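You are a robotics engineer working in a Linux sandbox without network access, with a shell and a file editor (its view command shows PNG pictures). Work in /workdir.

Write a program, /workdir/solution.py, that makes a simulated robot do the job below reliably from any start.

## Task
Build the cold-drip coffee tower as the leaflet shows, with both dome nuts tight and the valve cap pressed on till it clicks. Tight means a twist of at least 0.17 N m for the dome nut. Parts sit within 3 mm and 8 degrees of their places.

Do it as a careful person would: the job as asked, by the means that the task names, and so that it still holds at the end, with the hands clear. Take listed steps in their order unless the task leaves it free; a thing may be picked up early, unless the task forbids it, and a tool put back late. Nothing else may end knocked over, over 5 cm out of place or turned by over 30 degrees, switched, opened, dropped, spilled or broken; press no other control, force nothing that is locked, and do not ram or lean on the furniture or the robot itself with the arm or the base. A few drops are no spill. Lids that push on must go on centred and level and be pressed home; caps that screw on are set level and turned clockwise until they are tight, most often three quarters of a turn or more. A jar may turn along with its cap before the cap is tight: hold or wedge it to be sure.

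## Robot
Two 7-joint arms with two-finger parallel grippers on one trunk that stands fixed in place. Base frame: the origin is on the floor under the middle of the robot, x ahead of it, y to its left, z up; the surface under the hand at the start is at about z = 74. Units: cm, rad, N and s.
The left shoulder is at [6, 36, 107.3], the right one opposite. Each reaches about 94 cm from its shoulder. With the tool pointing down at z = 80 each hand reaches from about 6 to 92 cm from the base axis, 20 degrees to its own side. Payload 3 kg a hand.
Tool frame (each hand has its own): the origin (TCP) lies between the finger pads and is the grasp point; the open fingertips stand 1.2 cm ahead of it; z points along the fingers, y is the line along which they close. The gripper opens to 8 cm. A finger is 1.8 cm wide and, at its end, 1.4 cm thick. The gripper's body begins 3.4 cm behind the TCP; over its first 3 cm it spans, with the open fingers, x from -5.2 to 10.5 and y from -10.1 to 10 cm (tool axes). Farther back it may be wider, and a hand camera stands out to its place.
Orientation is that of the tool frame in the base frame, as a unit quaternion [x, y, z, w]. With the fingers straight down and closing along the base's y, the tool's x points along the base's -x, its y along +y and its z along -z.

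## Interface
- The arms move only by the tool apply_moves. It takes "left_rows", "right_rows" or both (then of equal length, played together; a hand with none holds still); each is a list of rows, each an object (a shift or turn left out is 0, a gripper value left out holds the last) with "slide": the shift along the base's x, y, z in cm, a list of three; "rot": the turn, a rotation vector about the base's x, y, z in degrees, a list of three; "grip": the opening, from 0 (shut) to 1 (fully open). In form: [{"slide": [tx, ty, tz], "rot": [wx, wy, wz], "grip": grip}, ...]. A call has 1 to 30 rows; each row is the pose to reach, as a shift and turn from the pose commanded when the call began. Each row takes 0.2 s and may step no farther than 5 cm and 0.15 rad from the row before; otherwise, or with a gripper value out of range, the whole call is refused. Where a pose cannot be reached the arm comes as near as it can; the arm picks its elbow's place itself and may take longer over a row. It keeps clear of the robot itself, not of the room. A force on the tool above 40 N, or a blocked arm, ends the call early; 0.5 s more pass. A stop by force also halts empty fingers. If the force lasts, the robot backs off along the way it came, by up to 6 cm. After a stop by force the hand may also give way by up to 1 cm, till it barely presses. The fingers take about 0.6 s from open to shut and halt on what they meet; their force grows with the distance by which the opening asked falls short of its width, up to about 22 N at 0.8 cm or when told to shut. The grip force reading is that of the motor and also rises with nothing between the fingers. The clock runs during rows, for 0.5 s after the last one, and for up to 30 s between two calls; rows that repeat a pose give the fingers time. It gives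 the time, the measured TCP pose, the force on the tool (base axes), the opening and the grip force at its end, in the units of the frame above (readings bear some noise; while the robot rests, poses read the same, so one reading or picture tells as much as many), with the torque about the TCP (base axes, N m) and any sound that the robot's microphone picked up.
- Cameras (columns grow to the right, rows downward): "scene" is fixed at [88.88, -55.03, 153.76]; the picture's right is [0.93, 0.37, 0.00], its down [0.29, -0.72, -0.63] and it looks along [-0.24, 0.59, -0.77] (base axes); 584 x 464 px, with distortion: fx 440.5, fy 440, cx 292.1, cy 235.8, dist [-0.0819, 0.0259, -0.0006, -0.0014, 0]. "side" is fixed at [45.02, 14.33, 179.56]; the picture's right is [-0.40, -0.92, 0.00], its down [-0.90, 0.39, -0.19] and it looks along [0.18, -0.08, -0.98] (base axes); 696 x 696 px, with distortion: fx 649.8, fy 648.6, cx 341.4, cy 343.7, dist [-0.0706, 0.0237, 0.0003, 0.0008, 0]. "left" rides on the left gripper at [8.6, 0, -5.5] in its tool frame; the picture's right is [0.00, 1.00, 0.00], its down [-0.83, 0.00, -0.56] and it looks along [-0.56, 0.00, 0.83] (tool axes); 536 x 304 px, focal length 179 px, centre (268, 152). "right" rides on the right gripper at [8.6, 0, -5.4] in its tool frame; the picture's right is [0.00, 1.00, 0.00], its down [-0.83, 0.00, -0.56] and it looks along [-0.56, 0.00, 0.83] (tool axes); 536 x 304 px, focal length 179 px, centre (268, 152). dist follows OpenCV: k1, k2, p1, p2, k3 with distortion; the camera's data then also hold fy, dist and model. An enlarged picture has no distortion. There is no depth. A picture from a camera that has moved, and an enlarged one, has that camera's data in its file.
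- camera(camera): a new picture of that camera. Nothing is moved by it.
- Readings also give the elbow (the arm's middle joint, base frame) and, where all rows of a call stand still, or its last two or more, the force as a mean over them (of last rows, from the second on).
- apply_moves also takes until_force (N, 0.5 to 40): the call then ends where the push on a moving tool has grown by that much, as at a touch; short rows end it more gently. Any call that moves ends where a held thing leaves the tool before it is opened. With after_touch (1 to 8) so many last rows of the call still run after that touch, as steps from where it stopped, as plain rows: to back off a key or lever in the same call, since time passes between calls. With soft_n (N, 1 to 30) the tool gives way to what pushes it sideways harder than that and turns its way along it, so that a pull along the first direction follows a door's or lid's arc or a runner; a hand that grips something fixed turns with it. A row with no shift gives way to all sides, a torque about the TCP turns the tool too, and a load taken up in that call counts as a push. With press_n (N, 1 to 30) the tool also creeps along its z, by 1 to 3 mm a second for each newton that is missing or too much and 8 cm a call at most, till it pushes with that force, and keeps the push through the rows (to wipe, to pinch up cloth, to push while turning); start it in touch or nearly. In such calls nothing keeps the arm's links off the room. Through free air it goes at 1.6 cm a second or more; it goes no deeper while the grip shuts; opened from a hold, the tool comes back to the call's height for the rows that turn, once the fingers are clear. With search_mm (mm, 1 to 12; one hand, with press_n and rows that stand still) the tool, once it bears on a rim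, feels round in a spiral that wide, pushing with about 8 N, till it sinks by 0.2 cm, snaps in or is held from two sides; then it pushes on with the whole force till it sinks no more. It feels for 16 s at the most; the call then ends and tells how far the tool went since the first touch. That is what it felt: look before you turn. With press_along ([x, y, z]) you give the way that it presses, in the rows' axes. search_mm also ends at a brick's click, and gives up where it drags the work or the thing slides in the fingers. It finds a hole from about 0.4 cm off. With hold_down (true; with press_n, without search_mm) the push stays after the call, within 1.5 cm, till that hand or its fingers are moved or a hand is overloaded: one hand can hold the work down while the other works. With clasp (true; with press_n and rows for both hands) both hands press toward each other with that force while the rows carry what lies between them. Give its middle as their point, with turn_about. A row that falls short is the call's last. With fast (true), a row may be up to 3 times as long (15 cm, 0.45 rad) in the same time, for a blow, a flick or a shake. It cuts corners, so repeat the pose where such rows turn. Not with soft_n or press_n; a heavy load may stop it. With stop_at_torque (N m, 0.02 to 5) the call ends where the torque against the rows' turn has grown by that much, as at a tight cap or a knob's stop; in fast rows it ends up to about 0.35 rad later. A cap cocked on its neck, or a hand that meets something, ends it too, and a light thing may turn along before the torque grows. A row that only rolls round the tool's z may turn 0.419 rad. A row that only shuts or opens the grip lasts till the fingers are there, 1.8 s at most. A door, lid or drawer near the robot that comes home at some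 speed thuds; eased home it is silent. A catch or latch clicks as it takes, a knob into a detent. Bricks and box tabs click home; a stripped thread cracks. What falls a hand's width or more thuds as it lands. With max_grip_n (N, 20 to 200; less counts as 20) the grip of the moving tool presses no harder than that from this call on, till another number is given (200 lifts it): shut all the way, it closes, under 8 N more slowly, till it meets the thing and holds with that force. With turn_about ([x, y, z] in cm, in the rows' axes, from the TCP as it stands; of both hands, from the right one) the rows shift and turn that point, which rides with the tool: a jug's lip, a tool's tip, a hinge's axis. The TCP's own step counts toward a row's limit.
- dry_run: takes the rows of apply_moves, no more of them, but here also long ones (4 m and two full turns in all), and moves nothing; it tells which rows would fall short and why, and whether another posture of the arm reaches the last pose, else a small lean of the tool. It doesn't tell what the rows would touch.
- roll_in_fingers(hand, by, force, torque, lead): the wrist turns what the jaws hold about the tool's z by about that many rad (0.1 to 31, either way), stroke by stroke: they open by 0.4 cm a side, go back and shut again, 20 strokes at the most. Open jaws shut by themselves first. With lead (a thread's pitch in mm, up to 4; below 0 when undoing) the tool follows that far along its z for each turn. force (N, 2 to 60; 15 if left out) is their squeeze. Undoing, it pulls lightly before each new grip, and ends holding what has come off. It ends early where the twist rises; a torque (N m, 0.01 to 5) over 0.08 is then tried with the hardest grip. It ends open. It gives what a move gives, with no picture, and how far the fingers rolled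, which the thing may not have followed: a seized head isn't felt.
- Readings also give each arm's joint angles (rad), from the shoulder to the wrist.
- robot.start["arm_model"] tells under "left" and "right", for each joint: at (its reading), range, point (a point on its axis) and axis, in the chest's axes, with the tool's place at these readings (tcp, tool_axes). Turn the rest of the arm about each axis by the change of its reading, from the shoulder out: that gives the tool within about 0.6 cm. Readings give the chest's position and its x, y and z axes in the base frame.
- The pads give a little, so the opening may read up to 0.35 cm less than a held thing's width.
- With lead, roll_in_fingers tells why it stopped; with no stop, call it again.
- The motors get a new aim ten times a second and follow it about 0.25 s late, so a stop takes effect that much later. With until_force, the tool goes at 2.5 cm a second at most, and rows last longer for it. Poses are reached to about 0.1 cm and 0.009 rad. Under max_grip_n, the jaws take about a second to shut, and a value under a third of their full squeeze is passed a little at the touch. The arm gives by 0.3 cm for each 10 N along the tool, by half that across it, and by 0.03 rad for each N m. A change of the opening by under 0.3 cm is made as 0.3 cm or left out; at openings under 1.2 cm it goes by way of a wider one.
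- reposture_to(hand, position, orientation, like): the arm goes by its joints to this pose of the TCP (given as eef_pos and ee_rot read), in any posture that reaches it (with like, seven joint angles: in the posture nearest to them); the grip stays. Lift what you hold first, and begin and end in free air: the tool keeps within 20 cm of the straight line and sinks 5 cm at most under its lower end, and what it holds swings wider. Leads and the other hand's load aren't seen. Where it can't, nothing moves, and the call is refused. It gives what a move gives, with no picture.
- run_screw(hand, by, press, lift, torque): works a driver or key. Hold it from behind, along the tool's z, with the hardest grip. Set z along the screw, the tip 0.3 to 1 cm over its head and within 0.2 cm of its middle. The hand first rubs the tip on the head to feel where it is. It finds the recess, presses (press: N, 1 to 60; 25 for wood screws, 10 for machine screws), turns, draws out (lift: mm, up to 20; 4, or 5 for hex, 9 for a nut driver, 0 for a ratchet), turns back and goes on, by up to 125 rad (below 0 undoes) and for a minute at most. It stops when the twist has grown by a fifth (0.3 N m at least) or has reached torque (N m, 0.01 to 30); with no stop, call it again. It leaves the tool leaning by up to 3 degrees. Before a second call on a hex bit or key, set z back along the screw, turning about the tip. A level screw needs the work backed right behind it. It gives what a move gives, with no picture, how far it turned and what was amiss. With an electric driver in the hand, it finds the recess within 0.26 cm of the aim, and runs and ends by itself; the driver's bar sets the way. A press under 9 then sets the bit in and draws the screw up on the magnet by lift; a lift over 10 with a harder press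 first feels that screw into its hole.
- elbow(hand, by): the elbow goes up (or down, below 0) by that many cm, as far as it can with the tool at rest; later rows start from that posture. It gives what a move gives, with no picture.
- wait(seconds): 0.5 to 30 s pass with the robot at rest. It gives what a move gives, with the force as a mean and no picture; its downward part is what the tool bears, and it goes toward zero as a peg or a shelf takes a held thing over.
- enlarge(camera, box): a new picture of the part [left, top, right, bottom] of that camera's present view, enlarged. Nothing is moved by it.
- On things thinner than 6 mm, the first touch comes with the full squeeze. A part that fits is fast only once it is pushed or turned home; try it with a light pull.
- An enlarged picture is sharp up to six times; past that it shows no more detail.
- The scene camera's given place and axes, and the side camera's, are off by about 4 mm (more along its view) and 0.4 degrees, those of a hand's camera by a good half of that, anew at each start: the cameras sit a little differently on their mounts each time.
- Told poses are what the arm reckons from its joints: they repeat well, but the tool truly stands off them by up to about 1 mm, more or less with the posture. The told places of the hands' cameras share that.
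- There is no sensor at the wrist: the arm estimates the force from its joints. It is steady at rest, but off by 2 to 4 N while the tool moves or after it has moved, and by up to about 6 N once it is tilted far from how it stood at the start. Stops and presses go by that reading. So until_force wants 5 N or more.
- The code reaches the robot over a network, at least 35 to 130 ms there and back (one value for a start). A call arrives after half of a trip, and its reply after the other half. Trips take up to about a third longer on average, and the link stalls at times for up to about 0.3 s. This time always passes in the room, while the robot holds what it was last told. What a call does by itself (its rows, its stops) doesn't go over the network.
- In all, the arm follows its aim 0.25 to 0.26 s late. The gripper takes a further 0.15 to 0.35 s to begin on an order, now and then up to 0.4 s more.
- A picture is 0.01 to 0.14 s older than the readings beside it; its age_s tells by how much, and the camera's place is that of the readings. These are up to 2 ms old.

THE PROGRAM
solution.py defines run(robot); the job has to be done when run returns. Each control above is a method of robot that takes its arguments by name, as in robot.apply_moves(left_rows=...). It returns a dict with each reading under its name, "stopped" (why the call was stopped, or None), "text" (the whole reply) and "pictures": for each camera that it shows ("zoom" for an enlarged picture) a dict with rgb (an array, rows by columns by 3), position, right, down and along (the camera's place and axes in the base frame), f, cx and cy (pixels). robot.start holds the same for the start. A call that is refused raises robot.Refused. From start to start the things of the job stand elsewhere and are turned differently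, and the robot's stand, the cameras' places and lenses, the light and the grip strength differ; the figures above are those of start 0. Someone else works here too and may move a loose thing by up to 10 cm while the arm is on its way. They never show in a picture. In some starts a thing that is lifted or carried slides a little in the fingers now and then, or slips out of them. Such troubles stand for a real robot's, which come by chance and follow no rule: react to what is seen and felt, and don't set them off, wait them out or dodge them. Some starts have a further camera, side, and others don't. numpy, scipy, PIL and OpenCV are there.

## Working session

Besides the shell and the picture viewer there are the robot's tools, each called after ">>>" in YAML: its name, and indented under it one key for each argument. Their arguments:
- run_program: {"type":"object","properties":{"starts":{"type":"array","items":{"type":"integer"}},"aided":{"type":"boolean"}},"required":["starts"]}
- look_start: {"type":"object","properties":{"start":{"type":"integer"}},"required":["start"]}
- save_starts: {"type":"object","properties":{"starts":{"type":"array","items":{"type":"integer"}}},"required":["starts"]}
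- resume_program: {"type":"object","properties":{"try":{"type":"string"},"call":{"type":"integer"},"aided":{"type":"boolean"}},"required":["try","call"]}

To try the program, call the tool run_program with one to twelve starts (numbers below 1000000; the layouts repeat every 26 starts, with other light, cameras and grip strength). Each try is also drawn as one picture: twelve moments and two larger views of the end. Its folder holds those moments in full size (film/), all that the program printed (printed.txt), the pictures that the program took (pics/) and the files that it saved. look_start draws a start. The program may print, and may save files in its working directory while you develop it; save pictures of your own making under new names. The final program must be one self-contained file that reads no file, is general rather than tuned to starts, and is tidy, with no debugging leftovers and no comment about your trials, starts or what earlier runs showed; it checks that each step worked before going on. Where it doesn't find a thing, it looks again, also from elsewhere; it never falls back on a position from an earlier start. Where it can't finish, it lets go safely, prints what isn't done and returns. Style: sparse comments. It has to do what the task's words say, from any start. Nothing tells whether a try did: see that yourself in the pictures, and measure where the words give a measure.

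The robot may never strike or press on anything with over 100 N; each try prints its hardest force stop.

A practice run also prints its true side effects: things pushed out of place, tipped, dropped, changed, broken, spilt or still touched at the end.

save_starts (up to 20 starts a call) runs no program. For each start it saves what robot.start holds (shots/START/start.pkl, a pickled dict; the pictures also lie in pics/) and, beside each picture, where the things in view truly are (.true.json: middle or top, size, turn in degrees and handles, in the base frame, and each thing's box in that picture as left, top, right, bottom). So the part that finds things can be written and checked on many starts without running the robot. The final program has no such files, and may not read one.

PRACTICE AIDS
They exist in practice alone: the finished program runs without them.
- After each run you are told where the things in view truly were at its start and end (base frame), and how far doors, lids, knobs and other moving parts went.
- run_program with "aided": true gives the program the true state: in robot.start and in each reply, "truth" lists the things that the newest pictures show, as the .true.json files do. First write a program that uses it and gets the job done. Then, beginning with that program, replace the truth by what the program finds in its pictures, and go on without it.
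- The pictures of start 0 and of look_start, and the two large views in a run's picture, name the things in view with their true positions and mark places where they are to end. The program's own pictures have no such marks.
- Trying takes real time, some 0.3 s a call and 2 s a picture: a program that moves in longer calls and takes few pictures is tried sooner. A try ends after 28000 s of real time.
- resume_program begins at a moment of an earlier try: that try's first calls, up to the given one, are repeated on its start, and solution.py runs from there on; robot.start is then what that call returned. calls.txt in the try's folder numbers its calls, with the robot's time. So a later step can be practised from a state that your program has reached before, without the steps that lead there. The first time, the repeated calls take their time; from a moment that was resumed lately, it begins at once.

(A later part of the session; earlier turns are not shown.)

>>> run_program:
  starts: [260,261,262,263,264,265,266,267,268]

```text
start 260: the program ran to its end; ended at 1652 s after 1148 calls; force stops 0; side effects: none; picture: runs/040_start260/film.png
truly, at the start (base frame, cm): tower base middle [70.5, -0.6, 76.1], turned 21.0 degrees; lower post middle [77.8, -12.9, 81.8], turned -91.0 degrees; upper post middle [77.6, -22.1, 81.1], turned -91.0 degrees; tower shelf middle [57.0, -25.2, 76.0], turned -97.0 degrees; lower post middle [77.7, -17.5, 81.8], turned -91.0 degrees; upper post middle [77.5, -26.7, 81.1], turned -91.0 degrees; tower shelf middle [65.9, -26.3, 76.0], turned -97.0 degrees; coffee flask middle [47.3, 14.9, 77.9], turned 23.0 degrees; flask funnel middle [57.4, 24.4, 74.8], turned 174.0 degrees; brew glass middle [89.7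, 31.2, 78.2], turned 161.0 degrees; water tank middle [60.9, 38.9, 78.8], turned 109.0 degrees; filter disc middle [53.1, -8.9, 76.2], turned -58.0 degrees; drip sieve middle [69.2, 12.7, 74.7], turned 142.0 degrees; valve needle middle [77.4, -31.4, 79.8], turned -91.0 degrees; tank lid middle [76.4, 40.6, 74.8], turned 73.0 degrees; dome nut middle [45.7, 6.3, 74.9], turned -2.0 degrees
truly, at the end (base frame, cm): tower base middle [70.5, -0.6, 76.1], turned 21.0 degrees; lower post middle [76.8, 1.9, 83.6], turned 21.0 degrees; upper post middle [64.2, -3.0, 95.1], turned -69.0 degrees; tower shelf middle [70.6, -0.5, 88.4], turned -159.0 degrees; lower post middle [64.2, -3.0, 83.6], turned -159.0 degrees; upper post middle [76.9, 1.9, 95.1], turned -160.0 degrees; tower shelf middle [70.5, -0.6, 99.6], turned -159.0 degrees; coffee flask middle [70.5, -0.6, 80.2], turned 29.0 degrees; flask funnel middle [70.6, -0.6, 84.1], turned 150.0 degrees; brew glass middle [70.6, -0.5, 90.6], turned 138.0 degrees; water tank middle [70.6, -0.6, 102.4], turned 70.0 degrees; filter disc middle [70.5, -0.4, 91.7], turned -39.0 degrees; drip sieve middle [70.6, -0.5, 94.9], turned 138.0 degrees; valve needle middle [70.6, -0.6, 104.2], turned -53.0 degrees; tank lid middle [70.6, -0.6, 107.3], turned 31.0 degrees; dome nut middle [76.9, 1.9, 101.1], turned -60.0 degrees
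Trouble: there is no room to turn the nut

start 261: the program ran to its end; ended at 1390 s after 925 calls; force stops 0; side effects: none; picture: runs/040_start261/film.png
truly, at the start (base frame, cm): tower base middle [77.3, -3.5, 76.1], turned -85.0 degrees; lower post middle [85.2, -18.8, 81.8], turned -89.0 degrees; upper post middle [85.4, -28.0, 81.1], turned -89.0 degrees; tower shelf middle [60.6, -16.0, 74.6], turned 17.0 degrees; lower post middle [85.3, -23.4, 81.8], turned -89.0 degrees; upper post middle [85.4, -32.6, 81.1], turned -89.0 degrees; tower shelf middle [71.9, -32.8, 75.9], turned -79.0 degrees; coffee flask middle [58.6, 6.8, 77.9], turned -35.0 degrees; flask funnel middle [50.3, -0.5, 74.8], turned -178.0 degrees; brew glass middle [86.2, 17.0, 76.9], turned -114.0 degrees; water tank middle [68.6, 26.6, 78.8], turned -165.0 degrees; filter disc middle [62.2, -2.1, 76.2], turned -121.0 degrees; drip sieve middle [68.6, 11.9, 74.7], turned -96.0 degrees; valve needle middle [85.5, -37.3, 79.8], turned -89.0 degrees; tank lid middle [58.7, 24.7, 74.8], turned 55.0 degrees; dome nut middle [55.5, -6.1, 74.9], turned 92.0 degrees
truly, at the end (base frame, cm): tower base middle [77.3, -3.5, 76.1], turned -85.0 degrees; lower post middle [77.9, -10.3, 83.6], turned -85.0 degrees; upper post middle [76.8, 3.2, 95.1], turned -86.0 degrees; tower shelf middle [77.3, -3.5, 99.6], turned 95.0 degrees; lower post middle [76.8, 3.2, 83.6], turned -175.0 degrees; upper post middle [77.9, -10.2, 95.1], turned -85.0 degrees; tower shelf middle [77.3, -3.5, 88.4], turned 95.0 degrees; coffee flask middle [77.4, -3.6, 80.2], turned -60.0 degrees; flask funnel middle [77.4, -3.5, 84.1], turned 156.0 degrees; brew glass middle [77.4,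 -3.5, 90.6], turned -66.0 degrees; water tank middle [77.3, -3.5, 102.4], turned 170.0 degrees; filter disc middle [77.4, -3.6, 91.7], turned -131.0 degrees; drip sieve middle [77.3, -3.6, 94.9], turned -106.0 degrees; valve needle middle [77.3, -3.5, 104.2], turned -55.0 degrees; tank lid middle [77.3, -3.5, 107.3], turned 30.0 degrees; dome nut middle [76.8, 3.2, 101.1], turned 101.0 degrees

start 262: the program ran to its end; ended at 1494 s after 987 calls; force stops 0; side effects: none; picture: runs/040_start262/film.png
truly, at the start (base frame, cm): tower base middle [68.0, -3.4, 76.1], turned 8.0 degrees; lower post middle [74.7, -19.5, 81.8], turned -97.0 degrees; upper post middle [73.6, -28.6, 81.1], turned -97.0 degrees; tower shelf middle [48.9, -28.2, 76.0], turned -76.0 degrees; lower post middle [74.1, -24.0, 81.8], turned -97.0 degrees; upper post middle [73.0, -33.1, 81.1], turned -97.0 degrees; tower shelf middle [59.5, -27.3, 76.0], turned -82.0 degrees; coffee flask middle [58.9, 21.9, 77.9], turned -152.0 degrees; flask funnel middle [56.7, 9.0, 74.8], turned -153.0 degrees; brew glass middle [71.0, 36.0, 78.2], turned -16.0 degrees; water tank middle [44.1, 16.4, 78.8], turned 52.0 degrees; filter disc middle [42.5, -13.3, 76.2], turned -153.0 degrees; drip sieve middle [49.9, 26.3, 74.7], turned 80.0 degrees; valve needle middle [72.3, -37.8, 79.8], turned -97.0 degrees; tank lid middle [46.2, 0.5, 74.8], turned -66.0 degrees; dome nut middle [53.4, -13.0, 74.9], turned 112.0 degrees
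truly, at the end (base frame, cm): tower base middle [68.0, -3.4, 76.1], turned 8.0 degrees; lower post middle [74.7, -2.5, 83.6], turned -173.0 degrees; upper post middle [61.3, -4.3, 95.1], turned -82.0 degrees; tower shelf middle [68.0, -3.4, 99.6], turned 7.0 degrees; lower post middle [61.3, -4.3, 83.6], turned 7.0 degrees; upper post middle [74.7, -2.5, 95.1], turned 7.0 degrees; tower shelf middle [68.0, -3.4, 88.4], turned 7.0 degrees; coffee flask middle [67.9, -3.4, 80.2], turned -175.0 degrees; flask funnel middle [67.9, -3.4, 84.1], turned -169.0 degrees; brew glass middle [67.9, -3.5, 90.6], turned -54.0 degrees; water tank middle [68.1, -3.5, 102.4], turned 15.0 degrees; filter disc middle [67.9, -3.5, 91.7], turned -131.0 degrees; drip sieve middle [67.9, -3.4, 94.9], turned 58.0 degrees; valve needle middle [68.1, -3.5, 104.2], turned -68.0 degrees; tank lid middle [68.1, -3.5, 107.3], turned -104.0 degrees; dome nut middle [74.7, -2.5, 101.1], turned 78.0 degrees
Trouble: stopped in row 5 (left hand): the held thing left the tool; the commanded pose is now the measured one

start 263: the program ran to its end; ended at 1614 s after 1113 calls; force stops 0; side effects: none; picture: runs/040_start263/film.png
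truly, at the start (base frame, cm): tower base middle [56.8, -3.0, 76.1], turned -90.0 degrees; lower post middle [74.7, -24.6, 81.8], turned -92.0 degrees; upper post middle [74.4, -33.8, 81.1], turned -92.0 degrees; tower shelf middle [52.7, -31.7, 76.0], turned -77.0 degrees; lower post middle [74.6, -29.2, 81.8], turned -92.0 degrees; upper post middle [74.2, -38.4, 81.1], turned -92.0 degrees; tower shelf middle [61.5, -29.6, 76.0], turned -77.0 degrees; coffee flask middle [54.8, 13.9, 77.9], turned -160.0 degrees; flask funnel middle [45.6, 18.0, 74.8], turned -51.0 degrees; brew glass middle [69.3, -5.7, 78.2], turned -16.0 degrees; water tank middle [77.7, -6.6, 78.8], turned 19.0 degrees; filter disc middle [43.9, -21.9, 76.2], turned 171.0 degrees; drip sieve middle [55.7, 28.2, 74.7], turned -50.0 degrees; valve needle middle [74.0, -43.1, 79.8], turned -92.0 degrees; tank lid middle [44.3, -5.8, 74.8], turned -129.0 degrees; dome nut middle [53.0, -15.9, 74.9], turned 48.0 degrees
truly, at the end (base frame, cm): tower base middle [56.8, -3.0, 76.1], turned -90.0 degrees; lower post middle [56.7, -9.8, 83.6], turned -91.0 degrees; upper post middle [56.7, -9.8, 95.1], turned -91.0 degrees; tower shelf middle [56.8, -3.0, 99.6], turned -90.0 degrees; lower post middle [56.8, 3.8, 83.6], turned -1.0 degrees; upper post middle [56.8, 3.7, 95.1], turned -1.0 degrees; tower shelf middle [56.8, -3.0, 88.4], turned -91.0 degrees; coffee flask middle [56.7, -3.0, 80.2], turned -174.0 degrees; flask funnel middle [56.7, -3.0, 84.1], turned -54.0 degrees; brew glass middle [56.7, -3.0, 90.6], turned -16.0 degrees; water tank middle [56.8, -3.1, 102.4], turned 19.0 degrees; filter disc middle [56.8, -3.0, 91.7], turned -159.0 degrees; drip sieve middle [56.7, -3.0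, 94.9], turned -81.0 degrees; valve needle middle [56.8, -3.0, 104.2], turned -45.0 degrees; tank lid middle [56.8, -3.1, 107.3], turned -129.0 degrees; dome nut middle [56.7, -9.8, 101.1], turned -67.0 degrees
Trouble: the funnel does not go into its seat

start 264: the program ran to its end; ended at 1651 s after 1157 calls; force stops 0; side effects: none; picture: runs/040_start264/film.png
truly, at the start (base frame, cm): tower base middle [63.6, -1.6, 76.1], turned -90.0 degrees; lower post middle [72.6, -15.9, 81.8], turned -83.0 degrees; upper post middle [73.8, -25.1, 81.1], turned -83.0 degrees; tower shelf middle [52.6, -23.5, 76.0], turned -95.0 degrees; lower post middle [73.2, -20.5, 81.8], turned -83.0 degrees; upper post middle [74.4, -29.6, 81.1], turned -83.0 degrees; tower shelf middle [61.6, -24.3, 76.0], turned -95.0 degrees; coffee flask middle [42.1, 14.0, 77.9], turned -54.0 degrees; flask funnel middle [60.8, 29.9, 74.8], turned 71.0 degrees; brew glass middle [79.9, 28.1, 78.2], turned -130.0 degrees; water tank middle [74.5, 2.0, 78.8], turned -141.0 degrees; filter disc middle [50.2, -3.4, 76.2], turned -53.0 degrees; drip sieve middle [52.3, 25.5, 74.7], turned 169.0 degrees; valve needle middle [75.0, -34.3, 79.8], turned -83.0 degrees; tank lid middle [51.9, 7.5, 74.8], turned 29.0 degrees; dome nut middle [44.6, -20.7, 74.9], turned -128.0 degrees
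truly, at the end (base frame, cm): tower base middle [63.6, -1.6, 76.1], turned -90.0 degrees; lower post middle [63.6, -8.4, 83.6], turned -91.0 degrees; upper post middle [63.6, -8.4, 95.1], turned -90.0 degrees; tower shelf middle [63.6, -1.6, 99.6], turned -91.0 degrees; lower post middle [63.6, 5.2, 83.6], turned 0.0 degrees; upper post middle [63.6, 5.2, 95.1], turned 0.0 degrees; tower shelf middle [63.6, -1.6, 88.4], turned -90.0 degrees; coffee flask middle [63.7, -1.6, 80.2], turned -63.0 degrees; flask funnel middle [63.6, -1.6, 84.1], turned 40.0 degrees; brew glass middle [63.6, -1.5, 90.6], turned -160.0 degrees; water tank middle [63.6, -1.6, 102.4], turned -155.0 degrees; filter disc middle [63.6, -1.4, 91.7], turned -48.0 degrees; drip sieve middle [63.6, -1.5, 94.9], turned 139.0 degrees; valve needle middle [63.6, -1.6, 104.2], turned -45.0 degrees; tank lid middle [63.6, -1.6, 107.3], turned -7.0 degrees; dome nut middle [63.6, 5.2, 101.1], turned -151.0 degrees
Trouble: the flask is no longer where it was
Trouble: stopped in row 3 (left hand): the held thing left the tool; the commanded pose is now the measured one
Trouble: stopped in row 5 (right hand): the held thing left the tool; the commanded pose is now the measured one

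start 265: the program ran to its end; ended at 1514 s after 1053 calls; force stops 0; side effects: none; picture: runs/040_start265/film.png
truly, at the start (base frame, cm): tower base middle [64.6, -0.7, 76.1], turned -92.0 degrees; lower post middle [74.4, -19.7, 81.8], turned -88.0 degrees; upper post middle [74.7, -28.9, 81.1], turned -88.0 degrees; tower shelf middle [48.2, -36.7, 75.6], turned -98.0 degrees; lower post middle [74.5, -24.3, 81.8], turned -88.0 degrees; upper post middle [74.9, -33.5, 81.1], turned -88.0 degrees; tower shelf middle [56.4, -29.6, 76.0], turned -95.0 degrees; coffee flask middle [47.9, 0.5, 77.9], turned 47.0 degrees; flask funnel middle [61.4, 35.1, 74.8], turned -74.0 degrees; brew glass middle [56.9, 24.9, 78.2], turned -18.0 degrees; water tank middle [77.8, -2.0, 78.8], turned -124.0 degrees; filter disc middle [49.5, -10.6, 76.2], turned -177.0 degrees; drip sieve middle [50.3, 11.7, 74.7], turned -8.0 degrees; valve needle middle [75.0, -38.2, 79.8], turned -88.0 degrees; tank lid middle [48.4, 20.2, 74.8], turned -77.0 degrees; dome nut middle [55.5, -6.7, 74.9], turned 57.0 degrees
truly, at the end (base frame, cm): tower base middle [64.6, -0.7, 76.1], turned -92.0 degrees; lower post middle [64.3, -7.4, 83.6], turned -93.0 degrees; upper post middle [64.3, -7.4, 95.1], turned -93.0 degrees; tower shelf middle [64.7, -0.7, 99.6], turned -93.0 degrees; lower post middle [64.9, 6.1, 83.6], turned -2.0 degrees; upper post middle [64.9, 6.1, 95.1], turned -3.0 degrees; tower shelf middle [64.7, -0.6, 88.4], turned -92.0 degrees; coffee flask middle [64.6, -0.6, 80.2], turned 60.0 degrees; flask funnel middle [64.6, -0.7, 84.1], turned -102.0 degrees; brew glass middle [64.6, -0.6, 90.6], turned -36.0 degrees; water tank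 middle [64.7, -0.7, 102.4], turned -162.0 degrees; filter disc middle [64.6, -0.6, 91.7], turned -148.0 degrees; drip sieve middle [64.6, -0.7, 94.9], turned -26.0 degrees; valve needle middle [64.7, -0.8, 104.2], turned -48.0 degrees; tank lid middle [64.7, -0.8, 107.3], turned -93.0 degrees; dome nut middle [64.9, 6.1, 101.1], turned 69.0 degrees
Trouble: stopped in row 5 (left hand): the held thing left the tool; the commanded pose is now the measured one

start 266: the program ran to its end; ended at 1531 s after 1001 calls; force stops 0; side effects: none; picture: runs/040_start266/film.png
truly, at the start (base frame, cm): tower base middle [73.4, -2.7, 76.1], turned 57.0 degrees; lower post middle [76.2, -18.1, 81.8], turned -86.0 degrees; upper post middle [76.8, -27.3, 81.1], turned -86.0 degrees; tower shelf middle [56.4, -30.5, 76.0], turned -94.0 degrees; lower post middle [76.5, -22.7, 81.8], turned -86.0 degrees; upper post middle [77.1, -31.9, 81.1], turned -86.0 degrees; tower shelf middle [65.4, -31.0, 76.0], turned -94.0 degrees; coffee flask middle [58.5, 29.0, 77.9], turned 66.0 degrees; flask funnel middle [49.1, 26.5, 74.8], turned 165.0 degrees; brew glass middle [70.3, 33.9, 78.2], turned -127.0 degrees; water tank middle [88.1, 17.5, 76.9], turned -93.0 degrees; filter disc middle [58.2, -13.6, 76.2], turned 145.0 degrees; drip sieve middle [66.1, 13.5, 74.7], turned -8.0 degrees; valve needle middle [77.5, -36.6, 79.8], turned -86.0 degrees; tank lid middle [56.2, 17.5, 74.8], turned -90.0 degrees; dome nut middle [47.0, -1.4, 74.9], turned -84.0 degrees
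truly, at the end (base frame, cm): tower base middle [73.4, -2.7, 76.1], turned 57.0 degrees; lower post middle [77.0, 3.0, 83.6], turned -123.0 degrees; upper post middle [69.7, -8.3, 95.1], turned -33.0 degrees; tower shelf middle [73.4, -2.6, 88.4], turned -123.0 degrees; lower post middle [69.7, -8.3, 83.6], turned -33.0 degrees; upper post middle [77.1, 3.0, 95.1], turned -123.0 degrees; tower shelf middle [73.4, -2.7, 99.6], turned -123.0 degrees; coffee flask middle [73.3, -2.7, 80.2], turned 33.0 degrees; flask funnel middle [73.2, -2.7, 84.1], turned 132.0 degrees; brew glass middle [73.4, -2.7, 90.6], turned -160.0 degrees; water tank middle [73.3, -2.7, 102.4], turned -100.0 degrees; filter disc middle [73.4, -2.7, 91.7], turned 143.0 degrees; drip sieve middle [73.4, -2.6, 94.9], turned -26.0 degrees; valve needle middle [73.3, -2.7, 104.2], turned -47.0 degrees; tank lid middle [73.3, -2.7, 107.3], turned -117.0 degrees; dome nut middle [77.1, 3.0, 101.1], turned -81.0 degrees

start 267: the program ran to its end; ended at 1494 s after 1052 calls; force stops 0; side effects: none; picture: runs/040_start267/film.png
truly, at the start (base frame, cm): tower base middle [72.8, -4.4, 76.1], turned -88.0 degrees; lower post middle [82.4, -23.2, 81.8], turned -87.0 degrees; upper post middle [82.9, -32.4, 81.1], turned -87.0 degrees; tower shelf middle [59.4, -47.3, 74.6], turned 85.0 degrees; lower post middle [82.6, -27.8, 81.8], turned -87.0 degrees; upper post middle [83.1, -37.0, 81.1], turned -87.0 degrees; tower shelf middle [68.0, -30.7, 75.8], turned -88.0 degrees; coffee flask middle [68.6, 28.4, 77.9], turned -60.0 degrees; flask funnel middle [65.6, 16.7, 74.8], turned -2.0 degrees; brew glass middle [55.2, 26.6, 78.2], turned 172.0 degrees; water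 tank middle [86.3, -0.9, 78.8], turned -151.0 degrees; filter disc middle [60.7, -12.3, 76.2], turned 98.0 degrees; drip sieve middle [48.7, 17.1, 74.7], turned -54.0 degrees; valve needle middle [83.4, -41.7, 79.8], turned -87.0 degrees; tank lid middle [58.7, 8.3, 74.8], turned 90.0 degrees; dome nut middle [60.6, -0.1, 74.9], turned 49.0 degrees
truly, at the end (base frame, cm): tower base middle [72.8, -4.4, 76.1], turned -88.0 degrees; lower post middle [73.0, -11.2, 83.6], turned -89.0 degrees; upper post middle [72.6, 2.3, 95.1], turned 1.0 degrees; tower shelf middle [72.7, -4.5, 99.6], turned 92.0 degrees; lower post middle [72.5, 2.4, 83.6], turned 1.0 degrees; upper post middle [73.0, -11.2, 95.1], turned 1.0 degrees; tower shelf middle [72.8, -4.4, 88.4], turned -88.0 degrees; coffee flask middle [72.7, -4.4, 80.2], turned -88.0 degrees; flask funnel middle [72.6, -4.5, 84.1], turned -16.0 degrees; brew glass middle [72.8, -4.3, 90.6], turned 144.0 degrees; water tank middle [72.7, -4.5, 102.4], turned -150.0 degrees; filter disc middle [72.7, -4.4, 91.7], turned 100.0 degrees; drip sieve middle [72.7, -4.3, 94.9], turned -83.0 degrees; valve needle middle [72.8, -4.5, 104.2], turned -58.0 degrees; tank lid middle [72.7, -4.6, 107.3], turned 76.0 degrees; dome nut middle [72.6, 2.3, 101.1], turned 23.0 degrees
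Trouble: the cap is no longer where it was

start 268: the program ran to its end; ended at 2471 s after 1686 calls; force stops 0; side effects: none; picture: runs/040_start268/film.png
truly, at the start (base frame, cm): tower base middle [75.2, -10.1, 76.1], turned -11.0 degrees; lower post middle [82.5, -24.7, 81.8], turned -86.0 degrees; upper post middle [83.1, -33.9, 81.1], turned -86.0 degrees; tower shelf middle [54.0, -39.2, 74.6], turned 89.0 degrees; lower post middle [82.8, -29.3, 81.8], turned -86.0 degrees; upper post middle [83.3, -38.5, 81.1], turned -86.0 degrees; tower shelf middle [71.2, -28.8, 76.0], turned -88.0 degrees; coffee flask middle [62.6, 12.9, 77.9], turned 86.0 degrees; flask funnel middle [66.2, 4.9, 74.8], turned 166.0 degrees; brew glass middle [92.9, 27.7, 78.2], turned 1.0 degrees; water tank middle [78.5, 4.2, 78.8], turned -95.0 degrees; filter disc middle [57.3, -0.3, 76.2], turned -12.0 degrees; drip sieve middle [69.2, 24.7, 74.7], turned -155.0 degrees; valve needle middle [83.7, -43.2, 79.8], turned -86.0 degrees; tank lid middle [53.3, 11.8, 74.8], turned 120.0 degrees; dome nut middle [67.8, -40.2, 74.9], turned 178.0 degrees
truly, at the end (base frame, cm): tower base middle [75.1, -10.1, 76.1], turned -11.0 degrees; lower post middle [81.8, -11.4, 83.6], turned -101.0 degrees; upper post middle [81.8, -11.5, 95.1], turned -102.0 degrees; tower shelf middle [75.2, -10.1, 99.6], turned 168.0 degrees; lower post middle [68.5, -8.8, 83.6], turned -11.0 degrees; upper post middle [68.5, -8.8, 95.1], turned -11.0 degrees; tower shelf middle [75.2, -10.1, 88.4], turned -12.0 degrees; coffee flask middle [75.2, -10.1, 80.2], turned 60.0 degrees; flask funnel middle [75.2, -10.1, 84.1], turned 154.0 degrees; brew glass middle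 [75.1, -10.2, 90.6], turned -12.0 degrees; water tank middle [75.1, -10.1, 102.4], turned -91.0 degrees; filter disc middle [75.0, -10.2, 91.7], turned -25.0 degrees; drip sieve middle [75.0, -10.3, 94.9], turned 168.0 degrees; valve needle middle [75.1, -10.2, 104.2], turned -72.0 degrees; tank lid middle [75.1, -10.1, 107.3], turned 95.0 degrees; dome nut middle [68.5, -8.8, 101.1], turned -176.0 degrees
Trouble: the upper post has slid down to its narrow end
Trouble: the nut is not in the fingers
Trouble: the nut is not in the fingers
Trouble: stopped in row 13 (right hand): the held thing left the tool; the commanded pose is now the measured one
Trouble: stopped in row 13 (right hand): the held thing left the tool; the commanded pose is now the measured one
```

```bash
cd /workdir; for s in 260 261 262 263 264 265 266 267 268; do echo "$s: $(cat runs/040_start$s/printed.txt | cut -c1-70 | tr '\n' ';' | head -c 400)"; done; cat dev/caps.py; python3 dev/caps.py 040 260 261 262 263 264 265 266 267 268; ls runs/040_start260 | head -20
```

```text
260: Trouble: there is no room to turn the nut;
261: 
262: Trouble: stopped in row 5 (left hand): the held thing left the tool; t;
263: Trouble: the funnel does not go into its seat;
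264: Trouble: the flask is no longer where it was;Trouble: stopped in row 3 (left hand): the held thing left the tool; t;Trouble: stopped in row 5 (right hand): the held thing left the tool; ;
265: Trouble: stopped in row 5 (left hand): the held thing left the tool; t;
266: 
267: Trouble: the cap is no longer where it was;
268: Trouble: the upper post has slid down to its narrow end;Trouble: the nut is not in the fingers;Trouble: the nut is not in the fingers;Trouble: stopped in row 13 (right hand): the held thing left the tool;;Trouble: stopped in row 13 (right hand): the held thing left the tool;;
import sys,glob,re
from PIL import Image, ImageDraw
run=sys.argv[1]; starts=sys.argv[2:]
W,H=300,170
sheet=Image.new('RGB',(W*4,H*len(starts)))
for r,s in enumerate(starts):
    fs=sorted(glob.glob(f'runs/{run}_start{s}/pics/*.png'),key=lambda f:int(re.findall(r'/(\d+)_',f)[-1]))
    for c,f in enumerate(fs[-4:]):
        im=Image.open(f).convert('RGB').rotate(180)
        sheet.paste(im.resize((W,H),Image.LANCZOS),(c*W,r*H))
    ImageDraw.Draw(sheet).text((3,r*H+3),s,fill='yellow')
sheet.save('v/ends.png')
calls.txt
film
film.png
pics
printed.txt
solution.py
```

View /workdir/v/ends.png

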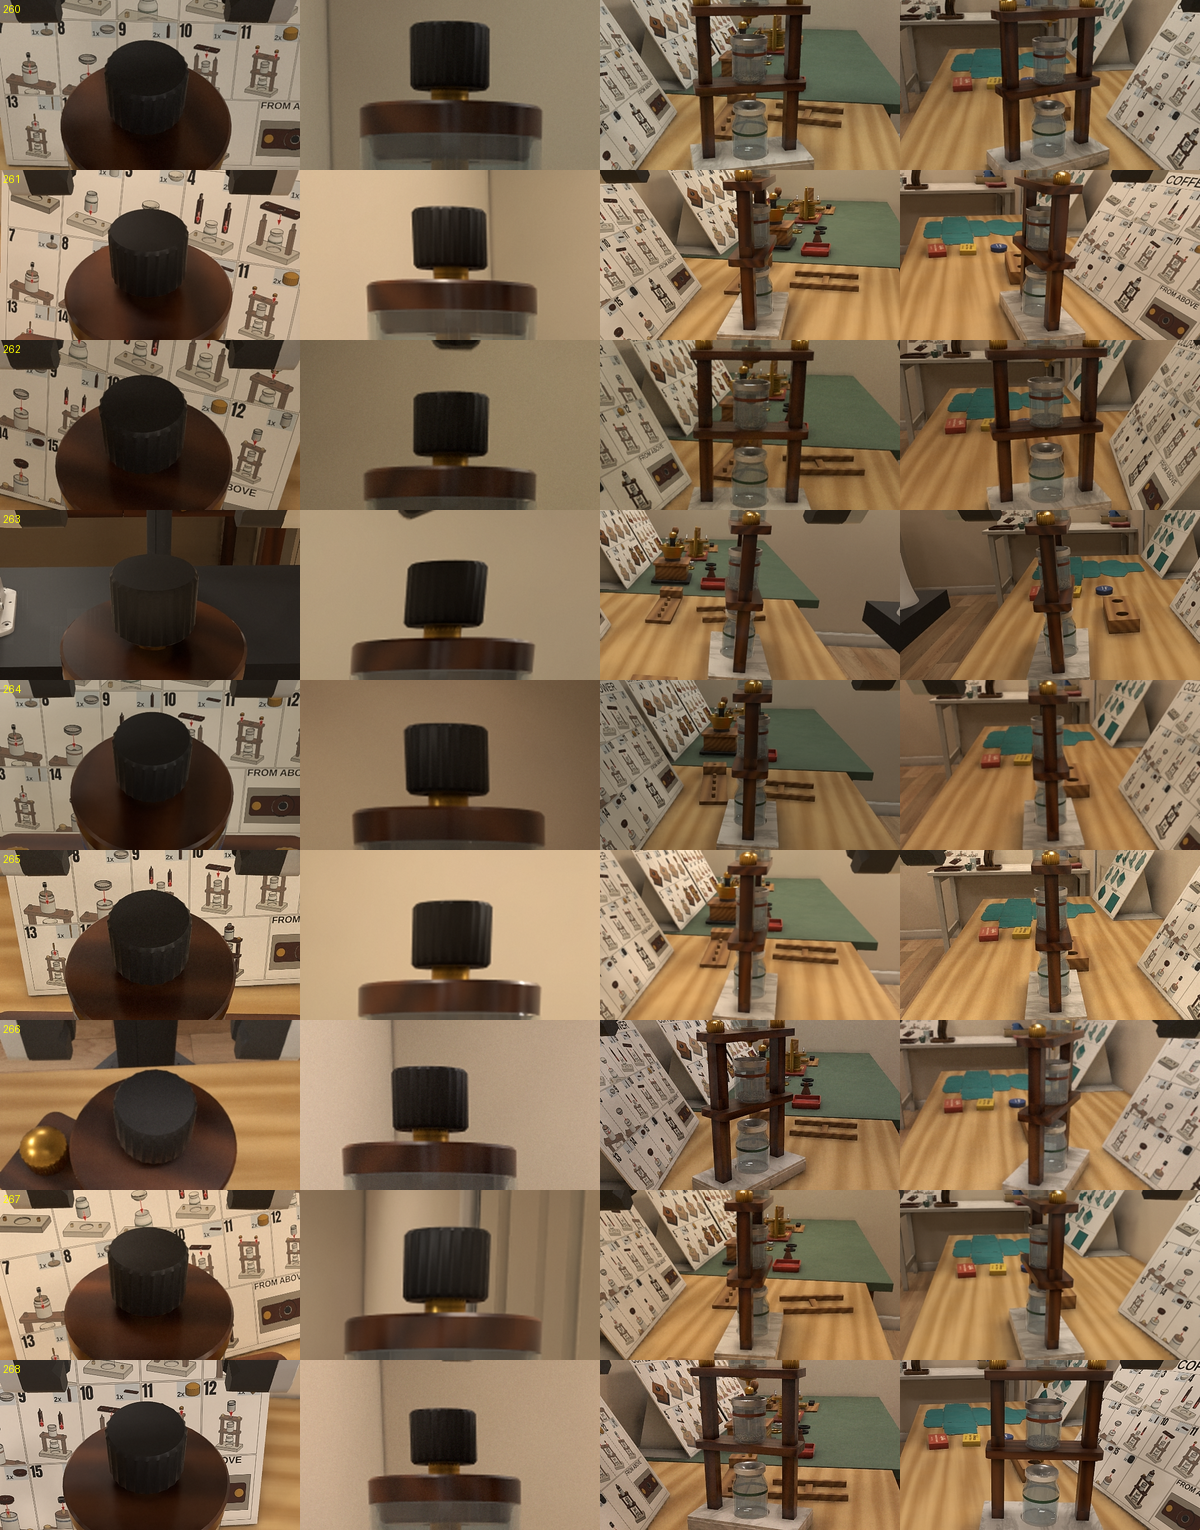

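```bash
cd /workdir && cat dev/cl.py; cat dev/nuts3.py | head -40; sed -n 1,5p runs/040_start260/calls.txt | cut -c1-250; ls runs/040_start260/film
```

```text
import re,glob,sys
run,t0,t1=sys.argv[1],float(sys.argv[2]),float(sys.argv[3])
L=[l.split() for l in open(f'/workdir/runs/{run}/calls.txt')]
fs=sorted(glob.glob(f'/workdir/runs/{run}/pics/*.png'),key=lambda f:int(re.findall(r'/(\d+)_',f)[-1]))
ns=[int(re.findall(r'/(\d+)_',f)[-1]) for f in fs]
P=[l for l in L if l[0].isdigit() and l[3] in('camera','enlarge')]
off=len(ns)-len(P); pic={l[0]:n for l,n in zip(P,ns[off:])}
out=[];prev=None;skip=0
for l in L:
    if not l[0].isdigit(): continue
    n,t,name=int(l[0]),float(l[1]),l[3]
    if not t0<t<t1: continue
    if name=='camera': skip=4; name='C'
    elif name=='enlarge' and skip: skip-=1; continue
    if name==prev and name!='enlarge': out[-1][2]+=1
    else: out.append([n,t,1,name,pic.get(l[0])])
    prev=name
print(' '.join(f"p{p}" if name=='enlarge' else 'C' if name=='C' else f"{t:.0f}:{name[0]}{c}" for n,t,c,name,p in out)[:3500])
import re,glob,sys,numpy as np,collections
N=[]
for f in sorted(glob.glob('/workdir/runs/0[23]*/printed.txt')):
    if int(f.split('/')[3][:3])<int(sys.argv[1]): continue
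    G=[]
    for l in open(f):
        if 'free turn -1' in l: G.append([])
        m=re.search(r'stroke (\w+) (\d+) of (\d+) z (\S+) w (\S+) F \[(.*?)\] Tz (\S+)',l)
        if m and G: G[-1].append((m[1][0]=='T',int(m[2]),int(m[3])))
    N+=[(f.split('/')[3],g) for g in G if len(g)>10]
false=[];runs=collections.Counter();n=0;first=[];never=[]
for name,g in N:
    tot=np.cumsum([x[1] for x in g])/360; r=0; best=0
    for x,t in zip(g,tot):
        if t<5:
            n+=1
            if x[0]: false.append(x[1])
            r=r+1 if x[0] and x[1]<40 else 0; best=max(best,r)
    runs[best]+=1
    c=[t for x,t in zip(g,tot) if x[0] and x[1]<=5 and t>=5]
    if c: first.append(c[0])
    else: never.append('%s %.1f %s'%(name[:3]+name[9:],tot[-1],''.join('%s%d '%('FT'[x[0]],x[1]) for x in g[-7:-1])))
print(len(N),'nuts; strokes',n,'false',len(false),np.histogram(false,[0,3,6,9,12,16,20,30,40,200])[0],'longest runs',sorted(runs.items()))
print('first certain',np.round(np.quantile(first,[0,.05,.25,.5,.75,.95,1]),2),len(first)); print('\n'.join(never))
1 0.1 s camera
2 0.1 s camera
3 1.3 s apply_moves
4 3.6 s apply_moves
5 3.7 s camera
00_0s.png
01_65s.png
02_104s.png
03_208s.png
04_290s.png
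05_400s.png
06_546s.png
07_758s.png
08_986s.png
09_1213s.png
10_1421s.png
11_1652s.png
```

```bash
cd /workdir && python3 dev/cl.py 040_start260 780 1400; echo; echo; python3 dev/cl.py 040_start268 1000 2200
```

```text
782:a229 p915 p916 1195:a1 1196:r1 p919 p920 1201:a1 p922 p923 1202:a9 p934 1214:a7 p942 p943 1225:a2 p946 p947 1228:a1 p949 1229:a51


1001:a22 p754 p755 1034:a1 p757 p758 1050:a1 p760 p761 1051:a4 p767 1060:a7 p775 1072:a3 p779 p780 1079:a1 p782 p783 1081:a178 1415:r1 1416:a2 C 1425:a1 C 1429:a1 C 1434:a1 C 1440:a2 1444:r1 1445:a1 1447:r1 p1018 p1020 1468:a1 p1022 p1023 1470:a7 p1031 p1032 1481:a31 C 1539:a1 C 1542:a1 C 1547:a1 C 1553:a2 1556:r1 1558:a1 1559:r1 p1113 p1114 1580:a4 p1119 p1120 p1121 1589:a8 p1130 1601:a155 C 1891:a1 C 1895:a1 C 1899:a1 C 1905:a2 1909:r1 1910:a1 1911:r1 p1338 p1339 1932:a1 p1341 p1342 1934:a6 p1349 p1350 1944:a120 C 2158:a1 C 2161:a1 C 2166:a1 C 2172:a2 2176:r1 2177:a1 2178:r1 p1521 p1522 2199:a1 p1525 p1526 2200:a1
```

View /workdir/runs/040_start268/film.png

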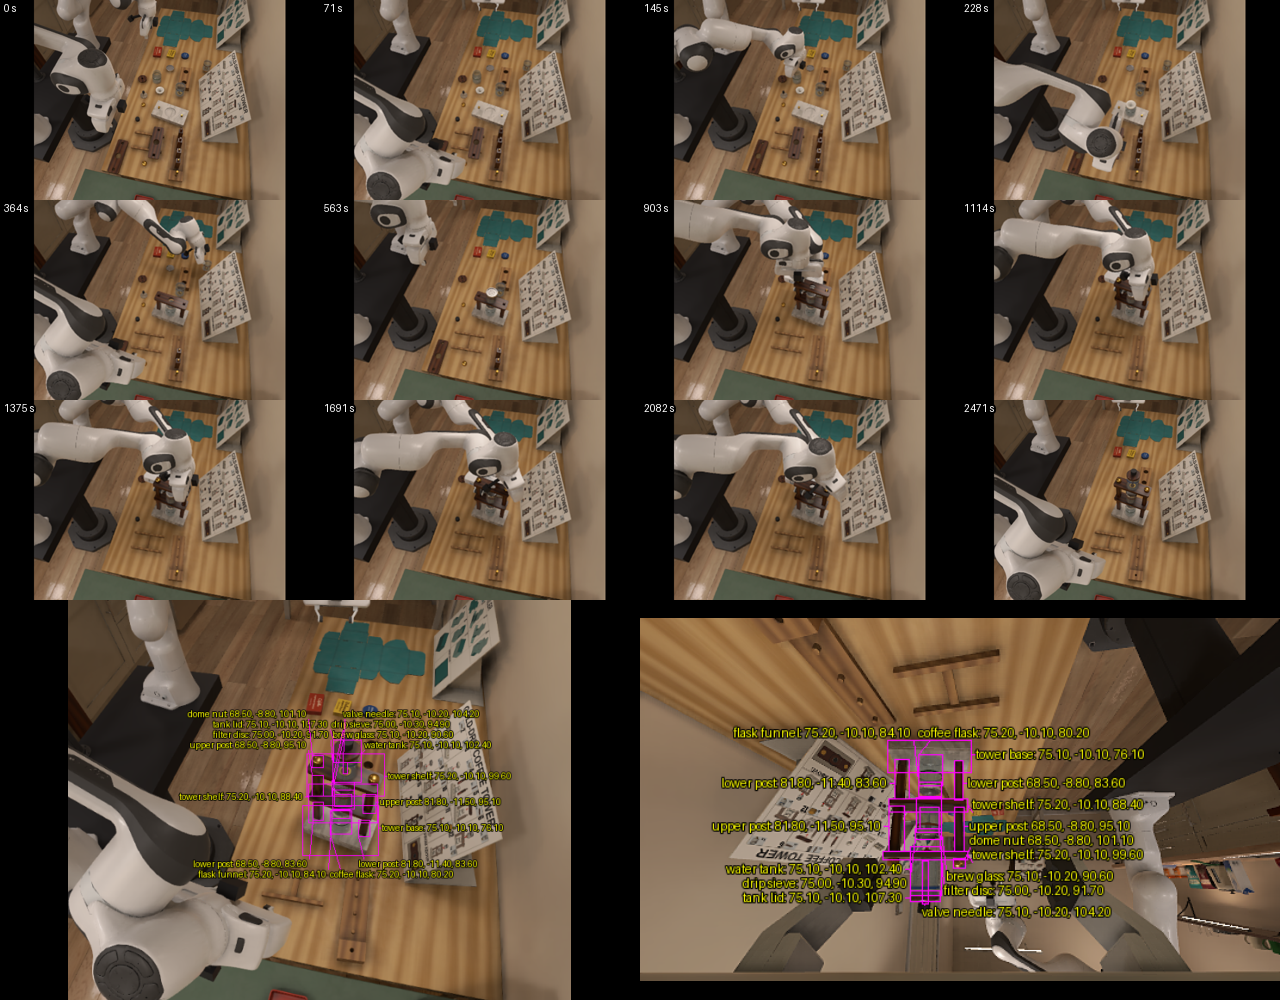

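```bash
cd /workdir && python3 dev/cl.py 040_start268 2150 2480; echo; python3 dev/cl.py 040_start268 700 1010; echo; cat runs/040_start268/printed.txt | cut -c1-200; awk '$2>2190 && $2<2330 {printf "%s ", $2}' runs/040_start268/calls.txt | head -c 1500
```

```text
2154:a1 C 2158:a1 C 2161:a1 C 2166:a1 C 2172:a2 2176:r1 2177:a1 2178:r1 p1521 p1522 2199:a1 p1525 p1526 2200:a7 p1534 2214:a56 p1591 p1592 2286:a1 p1594 p1595 2291:a1 p1597 p1598 2293:a9 p1608 p1609 2307:a2 p1612 p1613 2311:a1 p1615 p1616 2312:a6 p1624 p1625 2326:a1 2327:r1 p1628 p1629 2331:a4 p1634 p1635 2338:a9 p1645 p1646 2353:a2 p1649 p1650 p1651 2357:a1 p1653 p1654 2358:a7 p1662 p1663 2373:a4 2379:r1 p1669 p1670 2383:a4 p1675 p1676 2390:a6 p1683 p1684 2403:a2 p1687 p1688 p1689 2407:a1 p1691 p1692 2409:a4 p1697 p1698 2414:a6 p1705 p1706 2422:a5 2430:r1 p1713 p1714 2433:a4 p1719 p1720 2440:a7 p1729 p1730 2452:a2 p1733 p1734 p1735 2455:a1 p1737 p1738 2457:a6 p1745 p1746 2465:a5 p1752 p1753

p580 p581 705:a1 706:r1 p584 p585 713:a4 p590 p591 p592 723:a1 p594 p595 724:a9 p606 p607 739:a2 p610 p611 p612 743:a1 p614 p615 744:a5 p621 p622 753:a4 p627 p628 768:a1 p631 p632 769:a7 p640 780:a9 p650 794:a2 p653 p654 p655 797:a1 p657 p658 798:a77

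Trouble: the upper post has slid down to its narrow end
Trouble: the nut is not in the fingers
Trouble: the nut is not in the fingers
Trouble: stopped in row 13 (right hand): the held thing left the tool; the commanded pose is now the measured one
Trouble: stopped in row 13 (right hand): the held thing left the tool; the commanded pose is now the measured one
2198.6 2198.7 2198.8 2199.8 2200.7 2201.5 2204.1 2205.3 2206.2 2212.7 2212.8 2213.9 2214.8 2217.5 2218.4 2219.2 2220.4 2221.5 2222.7 2224.9 2226.1 2227.0 2228.2 2229.2 2230.4 2231.3 2232.5 2233.3 2234.5 2235.4 2236.6 2237.6 2238.8 2239.7 2240.8 2241.6 2242.8 2243.7 2244.9 2245.8 2247.1 2247.9 2249.0 2249.8 2251.0 2251.9 2253.1 2254.0 2255.2 2256.2 2257.4 2258.2 2259.4 2260.3 2261.3 2262.1 2263.3 2264.2 2265.4 2266.2 2267.4 2270.6 2271.8 2273.2 2274.4 2276.3 2279.3 2279.5 2279.6 2286.1 2286.2 2286.3 2291.2 2291.3 2291.4 2292.6 2293.4 2294.2 2296.8 2297.7 2298.5 2299.3 2301.0 2302.6 2302.7 2302.8 2306.8 2309.0 2309.1 2309.2 2310.8 2310.9 2311.0 2312.4 2313.2 2314.0 2317.3 2318.5 2320.5 2320.6 2320.8 2326.1 2327.4 2327.6 2327.7 
```

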